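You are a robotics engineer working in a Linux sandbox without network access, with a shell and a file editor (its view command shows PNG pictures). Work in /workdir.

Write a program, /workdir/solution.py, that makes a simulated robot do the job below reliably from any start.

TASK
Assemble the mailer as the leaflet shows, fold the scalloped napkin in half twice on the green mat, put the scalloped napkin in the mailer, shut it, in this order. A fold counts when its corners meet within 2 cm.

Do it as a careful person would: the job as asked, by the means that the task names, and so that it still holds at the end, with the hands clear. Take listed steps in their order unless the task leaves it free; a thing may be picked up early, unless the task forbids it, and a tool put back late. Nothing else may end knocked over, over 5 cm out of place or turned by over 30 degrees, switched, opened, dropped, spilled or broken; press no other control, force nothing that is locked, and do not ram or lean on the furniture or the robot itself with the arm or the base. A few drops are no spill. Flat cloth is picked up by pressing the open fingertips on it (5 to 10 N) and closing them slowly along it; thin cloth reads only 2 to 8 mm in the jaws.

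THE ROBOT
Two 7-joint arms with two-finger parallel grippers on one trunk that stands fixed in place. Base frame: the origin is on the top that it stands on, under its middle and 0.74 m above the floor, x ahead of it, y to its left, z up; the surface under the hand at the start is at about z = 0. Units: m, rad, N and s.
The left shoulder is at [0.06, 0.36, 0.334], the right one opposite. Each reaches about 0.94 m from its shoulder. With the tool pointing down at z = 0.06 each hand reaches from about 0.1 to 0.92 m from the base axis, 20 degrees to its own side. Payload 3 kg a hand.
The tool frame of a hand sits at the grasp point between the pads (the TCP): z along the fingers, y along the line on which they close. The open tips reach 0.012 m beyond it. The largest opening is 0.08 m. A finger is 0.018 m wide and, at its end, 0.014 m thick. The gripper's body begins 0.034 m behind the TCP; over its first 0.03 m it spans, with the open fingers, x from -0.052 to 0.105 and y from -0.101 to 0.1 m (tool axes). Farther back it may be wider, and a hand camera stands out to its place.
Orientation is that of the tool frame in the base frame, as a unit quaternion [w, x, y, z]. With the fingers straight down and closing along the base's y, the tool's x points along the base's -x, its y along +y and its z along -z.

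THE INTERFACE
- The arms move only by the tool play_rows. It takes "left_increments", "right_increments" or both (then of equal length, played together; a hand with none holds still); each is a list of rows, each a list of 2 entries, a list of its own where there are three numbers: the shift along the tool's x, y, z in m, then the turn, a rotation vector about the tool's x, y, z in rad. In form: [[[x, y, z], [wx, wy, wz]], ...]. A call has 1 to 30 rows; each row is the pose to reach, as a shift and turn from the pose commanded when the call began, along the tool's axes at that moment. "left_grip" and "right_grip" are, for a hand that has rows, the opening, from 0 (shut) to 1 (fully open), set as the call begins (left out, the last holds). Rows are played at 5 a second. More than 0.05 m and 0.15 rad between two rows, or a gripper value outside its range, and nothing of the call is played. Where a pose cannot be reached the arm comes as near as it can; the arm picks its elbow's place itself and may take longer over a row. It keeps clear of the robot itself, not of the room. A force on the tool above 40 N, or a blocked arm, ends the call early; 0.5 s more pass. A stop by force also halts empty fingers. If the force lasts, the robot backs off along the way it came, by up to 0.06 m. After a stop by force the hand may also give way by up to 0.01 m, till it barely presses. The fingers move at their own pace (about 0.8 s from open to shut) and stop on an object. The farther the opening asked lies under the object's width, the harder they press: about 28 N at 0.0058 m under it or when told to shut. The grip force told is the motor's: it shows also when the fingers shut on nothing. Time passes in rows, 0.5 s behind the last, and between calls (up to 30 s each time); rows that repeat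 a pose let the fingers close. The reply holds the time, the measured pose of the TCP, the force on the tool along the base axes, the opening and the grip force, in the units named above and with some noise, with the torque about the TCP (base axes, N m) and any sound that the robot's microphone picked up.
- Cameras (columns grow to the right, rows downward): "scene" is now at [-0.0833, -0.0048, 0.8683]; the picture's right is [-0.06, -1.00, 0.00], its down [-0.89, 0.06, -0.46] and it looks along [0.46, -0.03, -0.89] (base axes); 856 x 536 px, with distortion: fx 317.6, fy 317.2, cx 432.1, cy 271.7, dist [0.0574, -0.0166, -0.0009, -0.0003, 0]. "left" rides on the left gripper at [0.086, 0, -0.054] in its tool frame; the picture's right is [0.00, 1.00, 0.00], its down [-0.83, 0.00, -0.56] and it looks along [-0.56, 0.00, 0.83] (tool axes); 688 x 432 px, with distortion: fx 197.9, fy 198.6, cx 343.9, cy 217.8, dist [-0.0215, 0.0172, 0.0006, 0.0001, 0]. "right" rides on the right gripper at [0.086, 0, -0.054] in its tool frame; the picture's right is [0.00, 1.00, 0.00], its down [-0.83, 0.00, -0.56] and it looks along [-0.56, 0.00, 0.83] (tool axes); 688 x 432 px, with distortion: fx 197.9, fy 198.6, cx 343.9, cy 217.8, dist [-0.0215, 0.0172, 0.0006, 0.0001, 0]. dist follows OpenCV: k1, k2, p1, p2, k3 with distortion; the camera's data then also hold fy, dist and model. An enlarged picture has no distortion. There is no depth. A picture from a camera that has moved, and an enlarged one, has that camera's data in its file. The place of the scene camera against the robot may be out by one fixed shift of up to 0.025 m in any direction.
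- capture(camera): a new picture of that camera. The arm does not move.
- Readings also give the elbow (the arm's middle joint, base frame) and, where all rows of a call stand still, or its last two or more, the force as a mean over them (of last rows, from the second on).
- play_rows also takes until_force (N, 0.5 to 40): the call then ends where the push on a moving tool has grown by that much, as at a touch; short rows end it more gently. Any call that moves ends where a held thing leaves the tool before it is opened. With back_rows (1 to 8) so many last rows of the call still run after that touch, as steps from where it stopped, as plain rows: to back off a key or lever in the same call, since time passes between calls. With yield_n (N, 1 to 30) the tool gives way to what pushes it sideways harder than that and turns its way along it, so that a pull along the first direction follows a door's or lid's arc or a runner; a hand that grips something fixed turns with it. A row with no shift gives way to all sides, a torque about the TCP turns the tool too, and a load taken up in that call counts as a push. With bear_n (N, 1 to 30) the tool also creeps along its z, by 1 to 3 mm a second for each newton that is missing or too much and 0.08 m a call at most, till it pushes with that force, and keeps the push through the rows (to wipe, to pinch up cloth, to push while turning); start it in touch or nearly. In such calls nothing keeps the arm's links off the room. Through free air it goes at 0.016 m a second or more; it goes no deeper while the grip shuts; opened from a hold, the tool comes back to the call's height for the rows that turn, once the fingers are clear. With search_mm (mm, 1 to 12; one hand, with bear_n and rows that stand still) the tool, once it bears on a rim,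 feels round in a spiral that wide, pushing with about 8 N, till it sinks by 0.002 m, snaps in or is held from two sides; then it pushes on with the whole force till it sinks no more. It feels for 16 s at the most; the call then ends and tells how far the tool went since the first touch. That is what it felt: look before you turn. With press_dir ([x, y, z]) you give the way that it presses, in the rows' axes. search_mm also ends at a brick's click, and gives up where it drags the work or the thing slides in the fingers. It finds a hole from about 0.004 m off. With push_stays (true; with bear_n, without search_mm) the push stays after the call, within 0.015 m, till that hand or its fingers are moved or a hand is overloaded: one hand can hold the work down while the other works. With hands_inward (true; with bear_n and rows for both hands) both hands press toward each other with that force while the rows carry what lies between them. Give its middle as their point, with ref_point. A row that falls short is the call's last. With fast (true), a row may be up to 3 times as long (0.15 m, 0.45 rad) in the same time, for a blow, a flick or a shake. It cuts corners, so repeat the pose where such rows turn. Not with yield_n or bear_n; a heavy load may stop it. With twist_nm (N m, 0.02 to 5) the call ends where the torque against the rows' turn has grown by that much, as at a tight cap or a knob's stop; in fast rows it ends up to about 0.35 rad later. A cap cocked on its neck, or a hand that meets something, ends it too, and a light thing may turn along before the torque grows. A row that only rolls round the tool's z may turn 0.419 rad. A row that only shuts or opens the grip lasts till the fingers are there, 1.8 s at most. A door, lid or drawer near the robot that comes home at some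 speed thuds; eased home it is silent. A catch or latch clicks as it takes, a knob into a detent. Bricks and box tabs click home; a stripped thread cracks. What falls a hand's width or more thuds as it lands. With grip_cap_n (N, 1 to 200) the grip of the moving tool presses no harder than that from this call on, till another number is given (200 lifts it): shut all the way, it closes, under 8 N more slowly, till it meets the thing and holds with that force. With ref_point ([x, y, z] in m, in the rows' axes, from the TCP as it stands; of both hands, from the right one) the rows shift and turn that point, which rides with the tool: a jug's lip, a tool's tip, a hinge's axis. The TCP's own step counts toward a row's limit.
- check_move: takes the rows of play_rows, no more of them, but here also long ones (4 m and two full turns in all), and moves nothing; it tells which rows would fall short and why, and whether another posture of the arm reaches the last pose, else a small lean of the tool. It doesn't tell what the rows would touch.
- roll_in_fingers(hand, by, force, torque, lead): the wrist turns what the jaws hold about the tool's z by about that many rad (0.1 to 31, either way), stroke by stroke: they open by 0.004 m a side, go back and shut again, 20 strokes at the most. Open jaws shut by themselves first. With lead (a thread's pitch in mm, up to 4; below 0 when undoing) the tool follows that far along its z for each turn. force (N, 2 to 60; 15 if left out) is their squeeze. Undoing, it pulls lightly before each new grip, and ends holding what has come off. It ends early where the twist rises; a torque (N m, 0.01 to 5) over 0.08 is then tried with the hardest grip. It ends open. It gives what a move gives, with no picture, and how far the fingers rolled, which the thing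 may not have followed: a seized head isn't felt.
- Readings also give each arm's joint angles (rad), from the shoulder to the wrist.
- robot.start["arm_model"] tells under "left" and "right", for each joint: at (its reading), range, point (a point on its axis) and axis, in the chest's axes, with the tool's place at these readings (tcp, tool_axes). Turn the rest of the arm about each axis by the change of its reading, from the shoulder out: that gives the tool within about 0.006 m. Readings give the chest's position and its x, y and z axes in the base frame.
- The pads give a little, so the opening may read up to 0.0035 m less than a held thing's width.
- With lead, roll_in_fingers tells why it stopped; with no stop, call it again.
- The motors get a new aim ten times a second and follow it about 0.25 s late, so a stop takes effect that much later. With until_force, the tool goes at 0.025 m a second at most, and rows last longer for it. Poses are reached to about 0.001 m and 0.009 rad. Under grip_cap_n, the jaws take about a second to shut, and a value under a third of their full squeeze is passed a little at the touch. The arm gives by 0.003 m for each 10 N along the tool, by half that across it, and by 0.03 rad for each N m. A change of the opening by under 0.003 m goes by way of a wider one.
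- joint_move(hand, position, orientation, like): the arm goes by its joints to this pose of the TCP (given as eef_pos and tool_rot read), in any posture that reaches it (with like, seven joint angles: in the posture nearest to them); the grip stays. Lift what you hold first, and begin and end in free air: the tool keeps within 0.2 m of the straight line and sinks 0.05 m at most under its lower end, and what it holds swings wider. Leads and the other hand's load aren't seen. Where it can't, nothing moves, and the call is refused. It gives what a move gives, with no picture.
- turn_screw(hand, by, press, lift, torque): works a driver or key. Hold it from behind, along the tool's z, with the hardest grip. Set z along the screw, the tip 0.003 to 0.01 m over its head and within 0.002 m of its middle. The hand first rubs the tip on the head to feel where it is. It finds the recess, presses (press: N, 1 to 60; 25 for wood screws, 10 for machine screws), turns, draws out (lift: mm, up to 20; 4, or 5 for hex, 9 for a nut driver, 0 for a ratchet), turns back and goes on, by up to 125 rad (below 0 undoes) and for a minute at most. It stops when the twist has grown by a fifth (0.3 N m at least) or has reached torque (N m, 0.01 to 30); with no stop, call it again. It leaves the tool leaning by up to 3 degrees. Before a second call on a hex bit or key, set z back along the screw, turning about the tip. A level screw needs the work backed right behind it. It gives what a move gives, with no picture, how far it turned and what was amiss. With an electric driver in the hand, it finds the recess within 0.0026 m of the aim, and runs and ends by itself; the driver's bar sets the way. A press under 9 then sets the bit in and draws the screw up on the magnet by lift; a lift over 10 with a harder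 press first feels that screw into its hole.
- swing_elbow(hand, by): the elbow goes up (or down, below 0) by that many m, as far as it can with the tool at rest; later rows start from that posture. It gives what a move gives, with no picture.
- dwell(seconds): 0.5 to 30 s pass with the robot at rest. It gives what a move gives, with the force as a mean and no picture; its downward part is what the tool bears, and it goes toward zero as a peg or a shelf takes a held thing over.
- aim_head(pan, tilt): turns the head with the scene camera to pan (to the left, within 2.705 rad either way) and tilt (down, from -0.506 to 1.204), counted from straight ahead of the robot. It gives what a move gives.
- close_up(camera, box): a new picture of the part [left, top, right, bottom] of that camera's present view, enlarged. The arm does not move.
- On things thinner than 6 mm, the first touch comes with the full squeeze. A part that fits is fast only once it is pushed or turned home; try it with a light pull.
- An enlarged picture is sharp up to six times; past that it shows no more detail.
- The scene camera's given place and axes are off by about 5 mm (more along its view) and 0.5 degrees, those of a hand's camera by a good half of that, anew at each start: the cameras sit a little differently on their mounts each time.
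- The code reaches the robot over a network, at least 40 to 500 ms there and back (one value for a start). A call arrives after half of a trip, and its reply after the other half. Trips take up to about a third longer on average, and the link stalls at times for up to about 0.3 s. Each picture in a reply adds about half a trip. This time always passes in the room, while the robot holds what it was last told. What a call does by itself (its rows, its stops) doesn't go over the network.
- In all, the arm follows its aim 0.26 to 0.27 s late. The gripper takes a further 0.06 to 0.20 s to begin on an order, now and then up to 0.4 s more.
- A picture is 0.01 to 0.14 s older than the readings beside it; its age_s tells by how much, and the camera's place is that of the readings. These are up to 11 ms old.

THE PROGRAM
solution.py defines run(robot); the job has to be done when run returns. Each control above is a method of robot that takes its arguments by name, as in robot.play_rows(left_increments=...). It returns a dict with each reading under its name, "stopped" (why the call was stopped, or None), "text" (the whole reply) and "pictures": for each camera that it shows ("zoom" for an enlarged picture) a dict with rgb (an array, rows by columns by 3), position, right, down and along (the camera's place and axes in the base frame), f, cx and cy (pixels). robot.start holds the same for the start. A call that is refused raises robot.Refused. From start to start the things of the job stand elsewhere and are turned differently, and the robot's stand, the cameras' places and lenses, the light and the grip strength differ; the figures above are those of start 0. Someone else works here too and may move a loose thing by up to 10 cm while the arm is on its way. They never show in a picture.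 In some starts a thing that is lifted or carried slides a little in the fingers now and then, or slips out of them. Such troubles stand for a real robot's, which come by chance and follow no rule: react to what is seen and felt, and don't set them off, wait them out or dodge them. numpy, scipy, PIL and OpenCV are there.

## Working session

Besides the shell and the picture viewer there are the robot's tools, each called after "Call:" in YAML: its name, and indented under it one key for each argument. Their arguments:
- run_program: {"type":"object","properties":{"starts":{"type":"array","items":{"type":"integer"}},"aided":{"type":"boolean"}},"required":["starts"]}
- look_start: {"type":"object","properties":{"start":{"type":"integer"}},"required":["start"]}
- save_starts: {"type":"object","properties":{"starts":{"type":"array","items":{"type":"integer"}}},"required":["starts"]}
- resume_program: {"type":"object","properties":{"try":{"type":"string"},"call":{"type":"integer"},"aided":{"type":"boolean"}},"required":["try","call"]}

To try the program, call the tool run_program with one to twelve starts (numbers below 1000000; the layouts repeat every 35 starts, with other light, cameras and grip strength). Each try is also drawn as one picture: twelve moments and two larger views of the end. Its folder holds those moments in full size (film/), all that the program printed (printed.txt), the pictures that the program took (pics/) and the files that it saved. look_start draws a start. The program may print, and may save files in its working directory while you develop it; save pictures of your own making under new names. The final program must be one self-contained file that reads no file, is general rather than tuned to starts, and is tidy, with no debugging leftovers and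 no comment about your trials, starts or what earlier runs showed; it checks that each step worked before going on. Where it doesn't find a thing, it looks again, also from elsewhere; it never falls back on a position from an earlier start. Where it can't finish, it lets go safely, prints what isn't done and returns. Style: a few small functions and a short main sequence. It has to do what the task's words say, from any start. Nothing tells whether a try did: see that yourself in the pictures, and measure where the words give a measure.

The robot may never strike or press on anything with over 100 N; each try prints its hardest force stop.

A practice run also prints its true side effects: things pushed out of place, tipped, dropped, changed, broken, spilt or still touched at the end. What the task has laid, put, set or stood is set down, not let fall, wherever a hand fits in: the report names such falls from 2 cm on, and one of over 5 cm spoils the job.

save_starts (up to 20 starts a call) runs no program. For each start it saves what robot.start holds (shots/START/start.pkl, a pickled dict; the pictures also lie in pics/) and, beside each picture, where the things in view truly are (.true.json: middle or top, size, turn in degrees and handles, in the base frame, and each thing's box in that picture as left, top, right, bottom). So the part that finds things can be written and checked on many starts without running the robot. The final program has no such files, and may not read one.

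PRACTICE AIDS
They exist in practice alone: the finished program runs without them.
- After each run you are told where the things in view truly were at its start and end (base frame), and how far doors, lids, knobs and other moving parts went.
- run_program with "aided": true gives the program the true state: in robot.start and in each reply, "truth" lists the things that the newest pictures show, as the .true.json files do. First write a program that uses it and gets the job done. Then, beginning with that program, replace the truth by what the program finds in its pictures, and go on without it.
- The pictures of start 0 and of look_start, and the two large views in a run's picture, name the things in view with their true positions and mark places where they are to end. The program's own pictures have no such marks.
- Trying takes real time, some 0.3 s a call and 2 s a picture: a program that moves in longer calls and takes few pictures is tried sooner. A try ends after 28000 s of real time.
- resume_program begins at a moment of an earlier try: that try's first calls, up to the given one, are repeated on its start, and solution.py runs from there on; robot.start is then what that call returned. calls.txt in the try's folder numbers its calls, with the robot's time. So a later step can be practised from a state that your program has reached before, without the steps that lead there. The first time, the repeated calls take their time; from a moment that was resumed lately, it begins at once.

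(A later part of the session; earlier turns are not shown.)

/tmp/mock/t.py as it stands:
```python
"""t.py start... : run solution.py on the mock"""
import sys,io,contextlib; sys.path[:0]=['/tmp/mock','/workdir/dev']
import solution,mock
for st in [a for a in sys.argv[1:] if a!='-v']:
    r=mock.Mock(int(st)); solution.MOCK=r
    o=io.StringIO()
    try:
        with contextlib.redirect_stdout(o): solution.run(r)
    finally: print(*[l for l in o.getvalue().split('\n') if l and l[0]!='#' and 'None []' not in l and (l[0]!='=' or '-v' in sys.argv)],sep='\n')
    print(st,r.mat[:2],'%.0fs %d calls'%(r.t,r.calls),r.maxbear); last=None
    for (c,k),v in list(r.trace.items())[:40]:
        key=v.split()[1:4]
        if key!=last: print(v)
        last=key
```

```bash
cd /workdir; cat src/see.py
```

```text
# ---------------------------------------------------------------- pictures

CAMERAS = ('scene',) + HANDS


def camera_doubt():
    """How sure each camera's given shift and turn are, as an information matrix."""
    return np.diag(np.repeat([0.015, 0.009, 0.003, 0.005, 0.003, 0.005], 3) ** -2.)


def nudge(twist):
    pose = shift(*twist[:3])
    pose[:3, :3] = Rotation.from_rotvec(twist[3:]).as_matrix()
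    return pose


class View:
    """A picture without distortion, and what it tells of card (1), no card (-1) or an arm in the way (0)."""

    def __init__(self, rig, camera, picture):
        self.rig, self.index = rig, CAMERAS.index(camera)
        self.f, self.middle = picture['f'], vec(picture['cx'], picture['cy'])
        self.mount = shift(*picture['position'])
        self.mount[:3, :3] = Rotation.from_matrix(np.c_[picture['right'], picture['down'], picture['along']]).as_matrix()
        rgb = np.float32(picture['rgb'])
        if 'dist' in picture:
            lens = [np.array([[self.f, 0, picture['cx']], [0, fy, picture['cy']], [0, 0, 1]])
                    for fy in (picture['fy'], self.f)]
            rgb = cv2.undistort(rgb, lens[0], vec(*picture['dist']), None, lens[1])
        self.rgb, self.size = cv2.GaussianBlur(rgb, (0, 0), 0.7), vec(*rgb.shape[1::-1])
        red, green, blue = np.moveaxis(np.log(self.rgb + 4), 2, 0)
        self.pink, self.light = red - 1.8 * green + 0.8 * blue, green
        self.free = self.clear_of_arms() & (rgb.sum(2) > 0)
        self.wood = (red - blue > 0.32) & (self.pink < 0.15)
        card = np.clip((self.pink - 0.2) / 0.1, -1, 1)
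        self.card = np.where(self.free | self.wood, card, np.maximum(card, 0))

    @property
    def pose(self):
        return self.mount @ nudge(self.rig.skew[self.index])

    def project(self, points):
        """Pixels and depths of points."""
        pose = self.pose
        local = (points - pose[:3, 3]) @ pose[:3, :3]
        return self.middle + self.f * local[..., :2] / np.maximum(local[..., 2:], 1e-3), local[..., 2]

    def rays(self, pixels):
        return np.c_[(pixels - self.middle) / self.f, np.ones(len(pixels))] @ self.pose[:3, :3].T

    def grid(self, step):
        return np.mgrid[step / 2:self.size[1]:step, step / 2:self.size[0]:step][::-1].transpose(1, 2, 0)

    def sample(self, image, pixels):
        return cv2.remap(np.float32(image), np.float32(pixels), None, cv2.INTER_LINEAR)

    def clear_of_arms(self):
        grid = self.grid(8)
        rays = self.rays(grid.reshape(-1, 2))
        balls = np.concatenate([self.rig.arms[hand].balls(posture(self.rig, hand))[0, :8 if i == self.index else None]
                                for i, hand in enumerate(HANDS, 1)])
        to_balls = balls[:, :3] - self.pose[:3, 3]
        along = np.maximum(0, rays @ to_balls.T) / np.linalg.norm(rays, axis=1, keepdims=True)
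        free = ((to_balls ** 2).sum(1) - along ** 2 > (balls[:, 3] + 0.03) ** 2).all(1).reshape(grid.shape[:2])
        if self.index:
            free &= grid[..., 1] < 0.58 * self.size[1]
        return cv2.resize(np.uint8(free), np.int32(self.size), interpolation=cv2.INTER_NEAREST) > 0


def take_view(rig, camera, points=None):
    """A new picture; that of the scene camera is enlarged round `points`, if they are given."""
    if points is None:
        picture = rig.call('capture', camera=camera)['pictures'][camera]
    else:
        wide = rig.overview
        local = (points - wide['position']) @ np.c_[wide['right'], wide['down'], wide['along']]
        lens = np.array([[wide['f'], 0, wide['cx']], [0, wide['fy'], wide['cy']], [0, 0, 1]])
        pixels = cv2.projectPoints(local, np.zeros(3), np.zeros(3), lens, vec(*wide['dist']))[0][:, 0]
        box = np.clip(np.r_[pixels.min(0) - 22, pixels.max(0) + 22], 0, 2 * wide['rgb'].shape[1::-1])
        picture = rig.call('close_up', camera=camera, box=np.int32(box).tolist())['pictures']['zoom']
    return View(rig, camera, picture)


# ---------------------------------------------------------------- seeing the mailer

NAMES = list(PANELS)
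BEND = 0.0012         # radius of a crease
BLOOM = 0.6           # pixels by which the card's colour spreads in a picture


def panel_map():
    """Which panel lies at each millimetre of the flat blank; -1 where there is no card."""
    found = np.full((500, 420), -1, np.int32)
    for index, (*_, outline) in enumerate(PANELS.values()):
        cv2.fillPoly(found, [np.int32(16 * (1000 * np.array(outline) + (210, 145)))], index, shift=4)
    return found


def rim_points():
    """Points along the rims of all panels, the way out of the card at each, and its panel."""
    rows = []
    for index, (*_, outline) in enumerate(PANELS.values()):
        outline = np.array(outline)
        for a, b in zip(outline, np.roll(outline, -1, 0)):
            count = int(np.linalg.norm(b - a) / 0.009)
            out = (b - a)[::-1] * (1, -1) / np.linalg.norm(b - a)
            out *= np.sign(out @ (a - outline.mean(0)))
            rows += [(*a + (b - a) * (k + 0.5) / count, *out, index) for k in range(count)]
    rows = np.array(rows)
    return rows[:, :2], rows[:, 2:4], rows[:, 4].astype(int)


def carried_by(crease):
    """The panels that turn with a crease."""
    return [crease] + [name for child in NAMES if PANELS[child][0] == crease for name in carried_by(child)]


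PANEL_MAP = panel_map()
RIM, RIM_OUT, RIM_PANEL = rim_points()
RIM_CREASE = PANEL_MAP[tuple(np.int32(1000 * RIM + 1.3 * RIM_OUT + (210.5, 145.5)).T[::-1])] >= 0
TURNS_WITH = np.array([[name in carried_by(crease) for crease in NAMES[1:]] for name in NAMES])


def cast(eye, rays, poses, names=NAMES):
    """How far along each ray the first of the panels `names` lies."""
    depth = np.full(len(rays), np.inf)
    for name in names:
        start, way = (eye - poses[name][:3, 3]) @ poses[name][:3, :3], rays @ poses[name][:3, :3]
        far = (np.clip(start[2], 0, CARD) - start[2]) / (way[:, 2] + 1e-9)
        u, v = (np.clip(1000 * (start[i] + far * way[:, i]) + at, 0, end).astype(int)
                for i, at, end in ((0, 210.5, 419), (1, 145.5, 499)))
        met = (PANEL_MAP[v, u] == NAMES.index(name)) & (far > 0) & (far < depth)
        depth[met] = far[met]
    return depth


def visible_rim(view, poses, names):
    """Rim points of the panels `names` that stand out in a view.

    Returns their places, panels, pixels, outward normals in the picture, the size of a pixel there,
    and whether they stand against other card.
    """
    chosen = np.isin(RIM_PANEL, [NAMES.index(name) for name in names])
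    panel, eye = RIM_PANEL[chosen], view.pose[:3, 3]
    frames = np.array([poses[name] for name in NAMES])[panel, :3]
    face = CARD * np.where(RIM_CREASE[chosen], 0.5, ((eye - frames[..., 3]) * frames[..., 2]).sum(1) > 0)
    points = np.einsum('nij,nj->ni', frames, np.c_[RIM[chosen], face, np.ones(len(face))])
    pixels, depth = view.project(points)
    outward, onward = (view.project(points + 1e-4 * np.einsum('nij,nj->ni', frames[..., :2], way))[0] - pixels
                       for way in (RIM_OUT[chosen], RIM_OUT[chosen, ::-1] * (1, -1)))
    normal = onward[:, ::-1] * (1, -1) / (np.linalg.norm(onward, axis=1, keepdims=True) + 1e-12)
    normal *= np.sign((normal * outward).sum(1))[:, None]
    pixel = np.maximum(depth, 0.01) / view.f
    pixels += (RIM_CREASE[chosen] * BEND / pixel)[:, None] * normal
    probe = np.maximum(3, 0.003 / pixel)[:, None] * normal
    probes = np.concatenate([pixels + times * probe for times in (-1, 0, 1, 2)])
    inner, rim, near, far = cast(eye, view.rays(probes), poses).reshape(4, -1)
    good = ((depth > 0.03) & (rim > depth - 0.004) & (inner < 9) & (np.minimum(near, far) > depth + 0.012)
            & ((near < 9) == (far < 9)) & (abs(pixels - view.size / 2) < view.size / 2 - 12).all(1))
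    return [some[good] for some in (points, panel, pixels, normal, pixel, near < 9)]


def edge_offsets(view, pixels, normal, step, against):
    """Pixels by which the edges lie beyond where they are expected: nan where none shows, inf where one may be hidden."""
    across = pixels[:, None] + (step[:, None] * np.arange(-9, 10))[..., None] * normal[:, None]
    card, pink, light, free = (view.sample(image, across) for image in (view.card, view.pink, view.light, view.free))
    inside, beyond = np.minimum(card[:, :-6], card[:, 1:-5]), np.maximum(card[:, 5:-1], card[:, 6:])
    linear = pink * np.exp(light)
    fading = (linear[:, 2:-4] - linear[:, 4:-2]) / (linear[:, 1:-5].clip(1) + 1)
    contrast = (3 * abs(light[:, 2:-4] - light[:, 4:-2]) + 1.5 * abs(fading)).clip(0, 1.5)
    strength = np.where(against[:, None], (inside > 0) * (free[:, 6:] + card[:, 6:] > 0.9) * (contrast + 0.15),
                        np.minimum(inside, -beyond).clip(0, 0.6) + 0.5 * fading.clip(0, 1))
    best = np.argmax(strength - 0.02 * abs(np.arange(-6, 7)), 1)[:, None]
    window = np.take_along_axis(linear, best + np.arange(7), 1)
    share = (window[:, 1:6] - window[:, 6:]) / (window[:, :1] - window[:, 6:]).clip(1)
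    offset = step * (best[:, 0] - 6 + ~against * (share.clip(-0.1, 1.1).sum(1) - 2.5)) - BLOOM * ~against
    hidden = (card[:, 6:13] == 0).any(1) | ((free[:, 6:13] < 1) & (card[:, 6:13] > -0.5) & (card[:, 6:13] < 0.5)).any(1)
    return np.where(np.take_along_axis(strength, best, 1)[:, 0] > 0.6, offset, np.where(hidden, np.inf, np.nan))


def find_edges(view, poses, reach, names=NAMES):
    """Look across the rims of the card, up to `reach` either way, for their edges in a view.

    Returns the rim points, their panels, the direction in which each was sought, how far off it was found
    (nan if not at all), how exact that is, and whether it stands against other card.
    """
    points, panel, pixels, normal, pixel, against = visible_rim(view, poses, names)
    offset = edge_offsets(view, pixels, normal, np.maximum(1, reach / 6 / pixel), against) if len(pixel) else pixel
    way = np.c_[normal, -(normal * (pixels - view.middle)).sum(1) / view.f] @ view.pose[:3, :3].T
    noise = np.hypot(0.5 * pixel, np.where(against, 0.0018, 0.0006))
    return [some[~np.isinf(offset)] for some in (points, panel, way, offset * pixel, noise, against)]


def locked(rig, crease):
    """Whether side walls that have clicked home hold this crease."""
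    if crease in ('front', 'back'):
        return len(rig.clicked) == 2
    return crease[1] in rig.clicked and crease[0] != 'wing'


class Sighting:
    """The mailer's pose and creases, and the cameras' errors, brought to agree with the edges in some views."""

    def __init__(self, rig, views, box, folds, reaches=(0.008, 0.005, 0.003)):
        skew, angles = rig.skew, vec(*[folds[name] for name in NAMES[1:]])
        stiff = (abs(angles) < 4) | [locked(rig, name) for name in NAMES[1:]]
        loose = np.r_[.02, .02, .0004, .004, .004, .1, np.where(stiff, 0.012, 0.08)]
        prior, state = block_diag(np.diag(loose ** -2), rig.sure), np.zeros(len(loose) + 18)
        self.box, self.folds = box, folds
        for reach in reaches:
            poses = panel_poses(self.box, self.folds)
            slopes, offset, noise, weight, panel, against = map(np.concatenate, zip(*[
                self.measure(view, poses, reach) for view in views]))
            change = np.zeros(len(state))
            for scale in np.linspace(reach / 0.001, 1.5, 4):
                misfit = (offset - slopes @ change) / noise
                trust = weight / noise ** 2 / (1 + (misfit / scale) ** 2) ** 2
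                sure = prior + (slopes.T * trust) @ slopes
                change = np.linalg.solve(sure, slopes.T @ (trust * offset) - prior @ state)
            state += change
            self.box, self.folds = box @ nudge(state[:6]), dict(zip(NAMES[1:], angles + np.degrees(state[6:-18])))
            self.skew = rig.skew = skew + state[-18:].reshape(3, 6)
        rig.skew, self.box = skew, flat(*self.box[:2, 3], heading(self.box[:, 0]))
        doubt, found = np.linalg.inv(sure), (weight > 0) & (abs(misfit) < 3)
        self.sure, spread = np.linalg.inv(doubt[-18:, -18:]), np.sqrt(np.diag(doubt))
        self.doubt = np.linalg.norm(spread[[0, 1, 5]] * (1, 1, 0.15))
        self.share = found[~against].sum() / ((~against).sum() + 3)
        self.found, self.missed = (dict(zip(NAMES[1:], TURNS_WITH[panel[some]].sum(0))) for some in (found, ~found))
        self.score = 2 * found.sum() - len(found)

    def measure(self, view, poses, reach):
        points, panel, way, offset, noise, against = find_edges(view, poses, reach)
        pivots = np.array([apply(poses[name], (*PANELS[name][1], CARD / 2)) for name in NAMES[1:]])
        axes = np.array([poses[name][:3, :2] @ (PANELS[name][2][1], -PANELS[name][2][0]) for name in NAMES[1:]])

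        def rigid(pose):
            return np.c_[way @ pose[:3, :3], np.cross(points - pose[:3, 3], way) @ pose[:3, :3]]
        turning = np.einsum('nki,ni->nk', np.cross(axes, points[:, None] - pivots), way) * TURNS_WITH[panel]
        slopes = np.c_[rigid(self.box), turning, -np.kron(np.eye(3)[view.index], rigid(view.pose))]
        found = np.isfinite(offset)
        return slopes, np.nan_to_num(offset), noise, found / (2 + found.sum() / 40), panel, against


def search_place(views, box, folds, far, turn):
    """The place within `far` and `turn` of `box` at which the card covers most pink."""
    points, random = card_points(np.eye(4), folds), np.random.default_rng(0)
    points = points[::2]
    best, size = vec(*box[:2, 3], heading(box[:, 0])), vec(far, far, turn)
    count = int(np.clip(far ** 2 * turn * 1500, 300, 12000))
    while size[0] > 0.003:
        x, y, yaw = (best + size * np.r_[np.zeros((1, 3)), random.uniform(-1, 1, (count, 3))]).T[..., None]
        placed = np.stack(np.broadcast_arrays(x + cos(yaw) * points[:, 0] - sin(yaw) * points[:, 1],
                                              y + sin(yaw) * points[:, 0] + cos(yaw) * points[:, 1], points[:, 2]), -1)
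        cover = sum(view.sample(view.card, view.project(placed)[0].clip(-9, 9999)).sum(1) for view in views)
        best = np.c_[x, y, yaw][np.argmax(cover)]
        size, count = np.minimum(size / 2, (0.04, 0.04, 12)), 300
    return flat(*best)


def search_crease(views, box, folds, crease):
    """The angle of one crease that accounts best for the pink areas and the edges in the views."""
    moving = carried_by(crease)
    angles = np.r_[folds[crease], np.arange(0, 112, 3)]
    options = [panel_poses(box, {**folds, crease: angle}) for angle in angles]
    score = -0.01 * abs(angles - folds[crease])
    for view in views:
        eye, pixels = view.pose[:3, 3], view.grid(6)
        card, rays = view.sample(view.card, pixels).ravel(), view.rays(pixels.reshape(-1, 2))
        open_ = (card != 0) & np.isinf(cast(eye, rays, options[0], [name for name in NAMES if name not in moving]))
        for i, poses in enumerate(options):
            depth = cast(eye, rays[open_], poses, moving)
            score[i] += 1e4 * (card[open_] * (6 * np.nan_to_num(depth, posinf=0) / view.f) ** 2).sum()
            offset = find_edges(view, poses, 0.003, moving)[3]
            score[i] += 0.3 * np.where(np.isnan(offset), -0.5, 1 - (offset / 0.006) ** 2).clip(-0.5).sum()
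    return angles[np.argmax(score)]


def refold(rig, views, seen, creases):
    """Try other angles for `creases`, and for those whose rims do not show where they should."""
    for crease in NAMES[1:]:
        if not locked(rig, crease) and (crease in creases or seen.missed[crease] > 2 + 0.5 * seen.found[crease]):
            angle = search_crease(views, seen.box, seen.folds, crease)
            if abs(angle - seen.folds[crease]) > 2:
                again = Sighting(rig, views, seen.box, {**seen.folds, crease: angle})
                if again.score > seen.score + 4 and again.found[crease] > 0.7 * again.missed[crease]:
                    seen = again
    return seen


def sight(rig, views, creases):
    """Find the mailer in the views, ever farther from where and how it is expected."""
    best = refold(rig, views, Sighting(rig, views, rig.box, rig.folds), creases)
    for far, turn in ((0.02, 6), (0.05, 12), (0.12, 25), (0.25, 180)):
        if best.share > 0.72:
            break
        for folds in (rig.folds, rig.seen)[:1 + bool(creases)]:
            seen = Sighting(rig, views, search_place(views, rig.box, folds, far, turn), folds)
            if seen.share > 0.3:
                best = max(best, refold(rig, views, seen, creases), key=lambda seen: seen.score)
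    return best


def take_views(rig):
    """Pictures of the mailer from all cameras that have it in view."""
    points = card_points(rig.box, rig.folds)
    views = [take_view(rig, 'scene', points)]
    for hand in HANDS:
        x, y, z = ((points - apply(rig.aim[hand], (0.086, 0, -0.054))) @ rig.aim[hand][:3, :3]).T
        ahead, down = 0.83 * z - 0.56 * x, -0.56 * z - 0.83 * x
        if ((abs(y) < 1.7 * ahead) & (down > -ahead) & (down < 0.3 * ahead) & (ahead < 0.7)).any():
            views.append(take_view(rig, hand))
    return views


def look(rig, creases=(), elsewhere=True):
    """Find where the mailer is and how it is folded, with a special eye on `creases` and those just folded."""
    if isinstance(rig, Rehearsal):
        return
    creases = [name for name in NAMES[1:]
               if name in creases or abs(rig.folds[name] - rig.seen[name]) > 8 and not locked(rig, name)]
    views = take_views(rig)
    seen = sight(rig, views, creases)
    hand = other(rig.holder[0]) if rig.holder else 'right'
    for facings in ((260, 240, 280, 180), (110, 130, 90, 150))[:2 * elsewhere]:
        unseen = [name for name in creases if seen.found[name] < 4 and name[0] not in ('top', 'inner')]
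        if seen.share > 0.6 and seen.doubt < 0.002 and not unseen:
            break
        try:
            go_to_view(rig, hand, apply(seen.box if seen.share > 0.4 else rig.box, (0, 0.03, 0)), facings)
        except Failed:
            continue
        views += take_views(rig)
        seen = sight(rig, views, creases)
    if seen.share < 0.4:
        raise Failed('the mailer is not to be seen')
    if seen.share > 0.8:
        rig.skew, rig.sure = seen.skew, seen.sure
    rig.box, rig.seen = seen.box, {**rig.folds, **seen.folds}
    rig.folds = dict(rig.seen)
    if rig.holder:
        held = np.linalg.inv(rig.box) @ rig.aim[rig.holder[0]]
        rig.held = shift(z=rig.held[2, 3] - held[2, 3]) @ held


# ---------------------------------------------------------------- seeing the table and the napkin

GLOW = 9              # mm by which it looks larger than it is
HEM = 0.007           # from a corner of the napkin to its white


def from_above(view, images, middle, half, z, step):
    """The cells of a level square round `middle`, and what each of a view's `images` shows there."""
    span = np.arange(step / 2 - half, half, step)
    cells = np.stack(np.broadcast_arrays(middle[0] + span[:, None], middle[1] + span, z), -1)
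    pixels = view.project(cells)[0].clip(-9, 9999)
    return [cells[..., :2]] + [view.sample(image, pixels) for image in images]


def densest(view, image, side):
    """The middle of the square on the table that holds most of `image`, and how full it is."""
    cells, shown = from_above(view, [image], (0.4, 0), 0.7, CARD, 0.002)
    cover = cv2.blur(shown, (round(side / 0.002),) * 2, borderType=cv2.BORDER_CONSTANT)
    return cells.reshape(-1, 2)[cover.argmax()], cover.max()


def see_table(rig, view):
    """Find the mat, and the right end of the leaflet that stands behind it; tells whether the mat showed."""
    rig.mat, cover = densest(view, view.pink < -0.2, 2 * MAT)
    line = vec(*rig.mat, 0) + [(MAT + 0.032, -by, 0.005) for by in np.arange(0.1, 0.32, 0.002)]
    bare = np.convolve(view.sample(view.wood, view.project(line[None])[0])[0], np.ones(15), 'valid') > 14
    rig.leaflet = rig.mat[0] + MAT + 0.005, line[np.argmax(np.r_[bare[:-1], True]), 1]
    return cover > 0.25


def align_scene(rig, scene, close):
    """Take the scene camera's shift from where it and a hand's camera see the blank."""
    rig.box = sight(rig, [close], []).box
    offset = (rig.box - search_place([scene], rig.box, rig.folds, 0.05, 4))[:3, 3]
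    rig.skew[0, :3] += offset @ scene.mount[:3, :3]


def patch(mask, worth, mend=1):
    """The connected part of `mask` with most `worth`, with gaps up to `mend` cells closed and thin lines left out."""
    for kind, size in ((cv2.MORPH_CLOSE, mend), (cv2.MORPH_OPEN, 5)):
        mask = cv2.morphologyEx(np.uint8(mask), kind, np.ones((size, size)))
    parts = cv2.connectedComponents(mask)[1]
    return (parts == np.argmax(np.bincount(parts.ravel(), (worth * mask).ravel()))) & (mask > 0)


class Napkin:
    """The napkin as it lies near `middle`; its frame is at its far right corner, with y along its far edge."""

    def __init__(self, view, middle):
        cells, pink, wood, free = from_above(view, (view.pink, view.wood, view.free), middle, 0.26, CLOTH, 0.001)
        on_mat = abs(cells - middle).max(2) < MAT - 0.006
        white = (abs(pink) < 0.2) & (wood < 0.5) & (free > 0.5) & (cells[..., 0] < middle[0] + MAT)
        hem = (pink > 0.2) & (on_mat | (cv2.dilate(pink, np.ones((5, 5))) > 0.65))
        cloth = cv2.erode(np.uint8(patch(white | hem, on_mat, 5)), np.ones((GLOW, GLOW))) > 0
        self.whole = cloth.sum() > 5000 and free[cv2.dilate(np.uint8(cloth), np.ones((13, 13))) > 0].min() > 0.5
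        if not self.whole:
            return
        points, face = cells[cloth], cells[patch(white & cloth, on_mat)]
        yaw = (cv2.minAreaRect(np.float32(1000 * points))[2] + 45) % 90 - 45
        diagonals = np.array([(cos(yaw + by), sin(yaw + by)) for by in (-45, 45)]).T
        corners, top = points[np.argmax(points @ diagonals, 0)], face[np.argmax(face @ diagonals, 0)]
        self.frame = flat(*corners[0], heading(corners[1] - corners[0]) - 90)
        self.points = (points - corners[0]) @ self.frame[:2, :2]
        self.size, self.spread = np.ptp(self.points, axis=0), np.linalg.norm(corners - top, axis=1) - HEM
        x, y = (self.points - self.points.mean(0))[abs(self.points[:, 0] / self.size[0] + 0.5) < 0.4].T
        self.middle = flat(*points.mean(0), heading(self.frame[:, 0]) + np.degrees(np.polyfit(x, y, 1)[0]) / 2)

    def edge(self, side, inset):
        """A frame on its left (`side` 1) or right edge, `inset` from the far one."""
        across = side * self.points[abs(self.points[:, 0] + inset) < 0.01, 1]
        return self.frame @ shift(-inset, side * across.max())


def look_at_napkin(rig, hand):
    """Hold a hand's camera over the mat and find the napkin; from farther up if it is not all in view."""
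    for x, y, height in ((0, 0, 0.2), (0.02, 0, 0.28), (-0.04, -0.06, 0.3)):
        travel(rig, hand, tool((*rig.mat + (x, y), height), 180))
        napkin = Napkin(take_view(rig, hand), rig.mat)
        if napkin.whole:
            return napkin
    raise Failed('the napkin is not to be seen')
```

```bash
cd /workdir; cat dev/aid.py dev/c2.py dev/mk.sh dev/t.py dev/ta.sh dev/f.sh
```

```text
# ---------------------------------------------------------------- dev aids
import pickle,sys,time
np.set_printoptions(precision=3,suppress=True,linewidth=200)
MOCK=None
NAME={'front':'front wall','back':'back wall','lid':'lid','tuck':'tuck flap'}
for _s,_n in((1,'right'),(-1,'left')):
    for _k,_v in(('front ear','front ear'),('back ear','back ear'),('outer','outer wall'),('top','wall top'),('inner','inner wall'),('wing','lid wing')): NAME[_k,_s]=_n+' '+_v
def short(k): return k[0].upper() if isinstance(k,str) else 'rl'[k[1]<0]+k[0][0]
def log(*a): print(*a) if MOCK else open('log.txt','a').write(' '.join(map(str,a))+'\n')
def caller():
    f=sys._getframe(2)
    while f.f_code.co_name in('play','move','go','set_grip','press','call','grasp','swing_to','travel','jog','_c'): f=f.f_back
    return '%s:%d'%(f.f_code.co_name,f.f_lineno-f.f_code.co_firstlineno)
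class Dev(Rig):
    spare=None; errs=False
    def __init__(s,robot):
        s.T={}; s.n=0; s.looks=0; s.shown={}; s.stops=[]; s.note(robot.start); Rig.__init__(s,robot); s.cams=dict(robot.start.get('pictures') or {})
        s.shots=[]
    def note(s,r):
        for t in r.get('truth') or []: s.T[t['name']]=dict(t,n=s.n)
    def call(s,name,**k):
        s.n+=1; r=Rig.call(s,name,**k); s.note(r); s.cams.update(r.get('pictures') or {})
        if MOCK: return r
        extra=[l for l in r.get('text','').split('\n') if l and not l.startswith(('clock','left_','right_','chest','head','stops so far','picture','left joints','right joints'))]
        if r.get('stopped'): s.stops.append('#%d %s'%(s.n,caller()))
        if name not in('capture','close_up'):
            b=[s.arms[h].balls(posture(s,h)) for h in HANDS]; g=apart(b[0][:,8:],b[1][:,:19])[0]; g=min(g,apart(b[0][:,8:19],b[1][:,19:])[0])
            if g<.025: extra.insert(0,'gap%.0f'%(1000*g))
            if s.errs:
              for h in HANDS:
                rows=k.get(h+'_increments'); want=apply(s.aim[h],rows[-1][0]) if rows else vec(*k['position']) if k.get('hand')==h else None
                if want is not None: extra.insert(0,'e'+h[0]+str(np.round(1000*(s.pose(h)[:3,3]-want),1).tolist()).replace(' ',''))
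            log('#%d %.0fs'%(s.n,s.now['clock']),caller(),s.changes(),*['%s%s w%.1f'%(h[0].upper(),str(np.round(s.force(h)).astype(int).tolist()).replace(' ',''),1000*s.width(h)) for h in HANDS if np.linalg.norm(s.force(h))>1.5 or h+'_grip' in k],' | '.join(extra)[:150])
        return r
    def changes(s):
        m=s.T.get('mailer'); out=''
        if m:
            cur={'M':(*np.round(np.array(m['centre'])*1000).astype(int).tolist(),int(m['yaw'])%360,m.get('tilt'))}
            cur.update({short(k):int(round(s.T['mailer '+v]['now'])) for k,v in NAME.items() if 'mailer '+v in s.T})
            for k,v in cur.items():
                if (s.shown.get(k)!=v if k=='M' else abs(s.shown.get(k,0)-v)>1): out+=' %s=%s'%(k,str(v).replace(' ','')); s.shown[k]=v
        return out
    def snap(s,c='scene'): return s.call('capture',camera=c)['pictures'][c]
    def zoom(s,points,c='scene'):
        cam=s.cams.get(c) or s.snap(c)
        P=np.array(points)-cam['position']; z=P@cam['along']; x,y=P@cam['right']/z,P@cam['down']/z; g=1+.05*(x*x+y*y); u=np.c_[cam['cx']+cam['f']*x*g,cam['cy']+cam['f']*y*g]
        H,W=cam['rgb'].shape[:2]
        return s.call('close_up',camera=c,box=[int(x) for x in np.clip(np.r_[u.min(0)-22,u.max(0)+22],0,(W,H,W,H))])['pictures']['zoom']
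    def true_state(s,since=-1):
        folds={k:s.T['mailer '+v]['now'] for k,v in NAME.items() if s.T.get('mailer '+v,{'n':-2})['n']>=since}
        m=s.T['mailer']; box=flat(*m['centre'][:2],m['yaw']); P=panel_poses(np.eye(4),{**s.folds,**folds}); A=[(0,0)]; B=[m['centre'][:2]]
        for k in folds:
            t=s.T['mailer '+NAME[k]]; par,cr,way,_=PANELS[k]
            if t['n']>=m['n'] and (par=='base' or k in(('top',1),('top',-1),('inner',1),('inner',-1),'lid','tuck') and abs(t['pivot'][2]-.002)<.0011): A.append(cr); B.append(t['pivot'][:2])
        A,B=np.array(A,float),np.array(B); a,b=A-A.mean(0),B-B.mean(0)
        if len(A)>2:
            yaw=m['yaw']+np.clip(wrap(np.degrees(np.arctan2((a[:,0]*b[:,1]-a[:,1]*b[:,0]).sum(),(a*b).sum()))-m['yaw']),-.5,.5); box=flat(*m['centre'][:2],yaw)
        return box,folds
    def setup(s):
        if 'green mat' not in s.T or 'mailer leaflet' not in s.T or 'mailer' not in s.T: s.snap()
        s.mat=vec(*s.T['green mat']['top'][:2]); l=s.T.get('mailer leaflet',{'centre':[s.mat[0]+.265,s.mat[1]-.02]})['centre']; s.leaflet=(l[0]-.097,l[1]-.215)
        s.box,f=s.true_state(); s.folds.update(f)
        if MOCK:
            def extra(m,w,h,b):
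                P=as_balls(card_points(s.box,s.folds,.06))
                if len(P) and not w.startswith(('slide_box','crease_back','raise_back')): m.log(w,h[0]+' card',apart(b[:13],P)+.01)
            MOCK.extra=extra
RESCUE=True; LONG=False
_take_view=take_view
def take_view(rig,camera,points=None):
    v=_take_view(rig,camera,points); p=dict(rig.cams['zoom' if points is not None else camera]); p['rgb']=cv2.imencode('.jpg',p['rgb'],[1,96])[1]
    rig.shots.append((camera,p,{k:x for k,x in rig.now.items() if k not in('pictures','truth')})); return v
_sight=sight
def sight(rig,views,creases):
    rig.last=s=_sight(rig,views,creases); return s
_look=look
def look(rig,creases=(),elsewhere=True):
    if isinstance(rig,Rehearsal): return
    if MOCK: MOCK.t+=1.8; return
    n=rig.n+1; rig.shots=[]; rig.looks+=1; t=time.process_time()
    before=dict(guess=(rig.box,dict(rig.folds)),seen=dict(rig.seen),skew=rig.skew.copy(),sure=rig.sure,clicked=set(rig.clicked),holder=rig.holder,mat=rig.mat,step=rig.step,where=sys._getframe(1).f_code.co_name,n=n,arm={k:rig.robot.start[k] for k in START0})
    try: _look(rig,creases,elsewhere); err=None
    except Failed as e: err=e
    box,folds=rig.true_state(n); pickle.dump(dict(before,shots=rig.shots,truth=(box,folds),T=rig.T),open('look%03d.pkl'%rig.looks,'wb'))
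    e=np.linalg.inv(box)@rig.box; s=rig.last; far=np.hypot(*e[:2,3])
    bad={short(k):(round(v),round(rig.folds[k])) for k,v in folds.items() if abs(rig.folds[k]-v)>(9 if k[0] not in('top','inner') else 30)}
    log('   look %d pics %d err %.1f,%.1f,%.1f share %.2f doubt %.1f moved %.0f cpu %.1f'%(rig.looks,len(rig.shots),*1000*e[:2,3],heading(e[:,0]),s.share,1000*s.doubt,1000*gap(before['guess'][0],box)[0],time.process_time()-t),str(bad or '').replace(' ','').replace("'",''),err or '',rig.changes())
    if RESCUE and rig.looks>4 and (err or far>.008 or any(abs(a-b)>20 for a,b in bad.values())):
        print('RESCUE%d'%rig.looks,end=' '); rig.box=box; rig.folds.update(folds); rig.seen=dict(rig.folds)
    elif err: raise err
def corners(rig,tag):
    if MOCK: return
    if rig.T['scalloped napkin']['n']<rig.n-1: rig.snap()
    C=np.array(rig.T['scalloped napkin']['own_corners'])
    print('#%d'%rig.n,tag,str(np.round((C-[*rig.mat,0])*1000).astype(int).tolist()).replace(' ',''),'span %.0f'%(1000*np.linalg.norm(C[:,None]-C,axis=2).max()))
    return C
_look_at_napkin=look_at_napkin
def look_at_napkin(rig,hand):
    if MOCK:
        travel(rig,hand,tool((*rig.mat,.2),180)); rig.nl=k=getattr(rig,'nl',-1)+1; n=Napkin.__new__(Napkin); n.size=vec(*[(.245,.245),(.122,.245),(.125,.13)][min(k,2)]); n.spread=np.zeros(2)
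        n.frame=flat(*rig.mat+((.118,-.123),(.098,-.12),(.1,-.135))[min(k,2)],0); n.middle=flat(*rig.mat,0); n.points=np.array([(-x,y) for x in np.arange(0,n.size[0],.005) for y in(0,n.size[1])]); return n
    rig.shots=[]
    try: n=_look_at_napkin(rig,hand)
    finally: pickle.dump(dict(shots=rig.shots,T=rig.T,skew=rig.skew,mat=rig.mat,middle=rig.mat,arm={k:rig.robot.start[k] for k in START0}),open('nap%03d.pkl'%rig.n,'wb'))
    C=np.array(rig.T['scalloped napkin']['own_corners'])[:,:2]; L=1000*(C-n.frame[:2,3])@n.frame[:2,:2]; f=lambda v:str(np.round(v).astype(int).tolist()).replace(' ','')
    print('#%d size%s spread%s yaw%.0f'%(rig.n,f(1000*n.size),f(1000*n.spread),heading(n.frame[:,0])),f(L) if LONG else '',end=' '); return n
_gather=gather
def gather(rig,hand,*a):
    k=len(rig.stops); w=_gather(rig,hand,*a)
    if MOCK: rig.now[hand+'_gripper_width']=MOCK.w[hand]=.003; return .003
    print('%s%sw%.1f'%(hand[0],'!'*(len(rig.stops)-k),1000*w),end=' '); return w
_survey=survey
def survey(rig):
    if MOCK:
        rig.setup(); rig.go('left',shift(-.04,0,.05)@rig.aim['left']); t=apply(rig.box,(0,.03,0))
        for hand,sides in(('right',((260,240,280),(110,130,90))),('left',((200,180,220),(50,70,30)))):
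            stand_clear(rig,other(hand),np.array([(*t[:2],z,.2) for z in(.1,.3,.5)]))
            for facings in sides: go_to_view(rig,hand,t,facings)
        return
    _survey(rig); m=rig.T['green mat']['top']; l=rig.T['mailer leaflet']['centre']
    print('mat err',1000*(rig.mat-m[:2]),'leaflet',1000*(vec(*rig.leaflet)-(l[0]-.097,l[1]-.215)),'skew',1000*rig.skew[0,:3],'%.0fs'%rig.now['clock'])
_travel=travel
def travel(rig,hand,goal,grip=None):
    rig.spare=1; _travel(rig,hand,goal,grip)
    if not isinstance(rig,Rehearsal) and rig.spare<0.012: (print if MOCK else log)('     route spare %s %.3f'%(hand,rig.spare),sys._getframe(1).f_code.co_name,goal[:3,3])
_best_place=best_place
def best_place(rig,ways,yaws):
    way,grip,path=_best_place(rig,ways,yaws); (print if MOCK else log)('==',rig.step,way.__defaults__[0],np.array(rig.spare),grip,[(*np.round(t[:2,3]-[0,rig.mat[1]],2).tolist(),round(heading(t[:,0])%360)) for t in path[-1:]]); return way,grip,path
_achieve=achieve
def achieve(rig,what,done,step,yaws,*variants):
    rig.step=step.__name__; tries=[]
    def counted(r,*a):
        if not isinstance(r,Rehearsal): tries.append(r.n); log('-- %s%s at call %d'%(rig.step,a,r.n))
        return step(r,*a)
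    try: _achieve(rig,what,done,counted,yaws,*variants)
    finally:
        if not MOCK: print(rig.step[:12]+str(tries).replace(' ',''),end=' ')
    rig.step='pack'
def guarded(f):
    def g(robot):
        r=Dev(robot); r.step=''
        try: f(r)
        except Failed as e: print('\nFAILED',e)
        print('stops',*r.stops)
    return g
START0=('arm_model','chest position')
@guarded
def run(r):
    survey(r); assemble(r); print(); r.step='clear'; clear_mat(r); fold_napkin(r); pack(r); corners(r,'packed'); shut(r)
    if not MOCK: look(r); print(r.changes(),'%.0fs'%r.now['clock'])
#!/bin/bash
# usage: mk.sh file...  -> solution.py = sources + aid + files
cd /workdir; cat src/core.py src/card.py src/plan.py src/box.py src/napkin.py $(ls src/see.py 2>/dev/null) src/main.py dev/aid.py "$@" > solution.py
"""t.py start... : run solution.py on the mock"""
import sys,io,contextlib; sys.path[:0]=['/workdir','/workdir/dev']
import solution,mock
for st in [a for a in sys.argv[1:] if a!='-v']:
    r=mock.Mock(int(st)); solution.MOCK=r
    o=io.StringIO()
    try:
        with contextlib.redirect_stdout(o): solution.run(r)
    finally: print(*[l for l in o.getvalue().split('\n') if l and l[0]!='#' and 'None []' not in l and (l[0]!='=' or '-v' in sys.argv)],sep='\n')
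    print(st,r.mat[:2],'%.0fs %d calls'%(r.t,r.calls),r.maxbear); last=None
    for (c,k),v in list(r.trace.items())[:40]:
        key=v.split()[1:4]
        if key!=last: print(v)
        last=key
#!/bin/bash
# all layouts on the mock -> /tmp/mock/N.txt
mkdir -p /tmp/mock; cp /workdir/solution.py /tmp/mock/solution.py; cd /tmp/mock
sed "s#sys.path\[:0\]=\['/workdir',#sys.path[:0]=['/tmp/mock',#" /workdir/dev/t.py > t.py
export OMP_NUM_THREADS=1 OPENBLAS_NUM_THREADS=1
echo ${@:-$(seq 0 34)} | tr ' ' '\n' | xargs -P2 -I{} sh -c 'python3 t.py -v {} > {}.txt 2>&1'
#!/bin/bash
# f.sh run_start from to [width]
awk -v a=$2 -v b=$3 '/^#/{n=substr($1,2)+0} n>=a&&n<=b' /workdir/runs/${1%_*}_start${1#*_}/log.txt | sed 's/stopped\( in row \)\?\([0-9]*\) (\([a-z]*\) hand): the force on the tool passed its limit at \([0-9]*\) N.*/STOP r\2 \3 \4N/; s/close_side/cs/; s/; the commanded.*//; s/ cpu [0-9.]*//' | awk 'NF>3' | cut -c1-${4:-135}
```

```bash
cd /workdir; ls dev; ls runs | tail -30
```

```text
ll to 92deg OK with gait. Yield ~0.27Nm (6N at edge) from 17deg. Springs back 92 -> 48 (no time dependence).
aid.py
aid_old.py
box_ok_051.py
c1.py
c2.py
e1.py
e2.py
e3.py
e4.py
e5.py
e6.py
e7.py
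e8.py
ed.py
explore.py
f.sh
f1.py
f2.py
f3.py
f4.py
f5.py
f6.py
f7.py
f8.py
g1.py
gait_ok.py
geo.py
lib.py
m.py
mk.sh
mock.py
n1.py
n10.py
n11.py
n12.py
n13.py
n14.py
n15.py
n16.py
n17.py
n2.py
n3.py
n4.py
n5.py
n6.py
n7.py
n8.py
n9.py
napkin_old.py
nc.py
ne.py
nv.py
nw.py
p.sh
place.py
t.py
ta.sh
ve.py
vl.py
069_start27
069_start4
069_start5
069_start6
069_start7
069_start8
070_start103
070_start70
070_start71
070_start72
070_start74
070_start76
070_start78
070_start84
070_start90
070_start92
070_start96
070_start99
071_start0
071_start1
071_start10
071_start2
071_start20
071_start22
071_start27
071_start4
071_start5
071_start6
071_start7
071_start8
```

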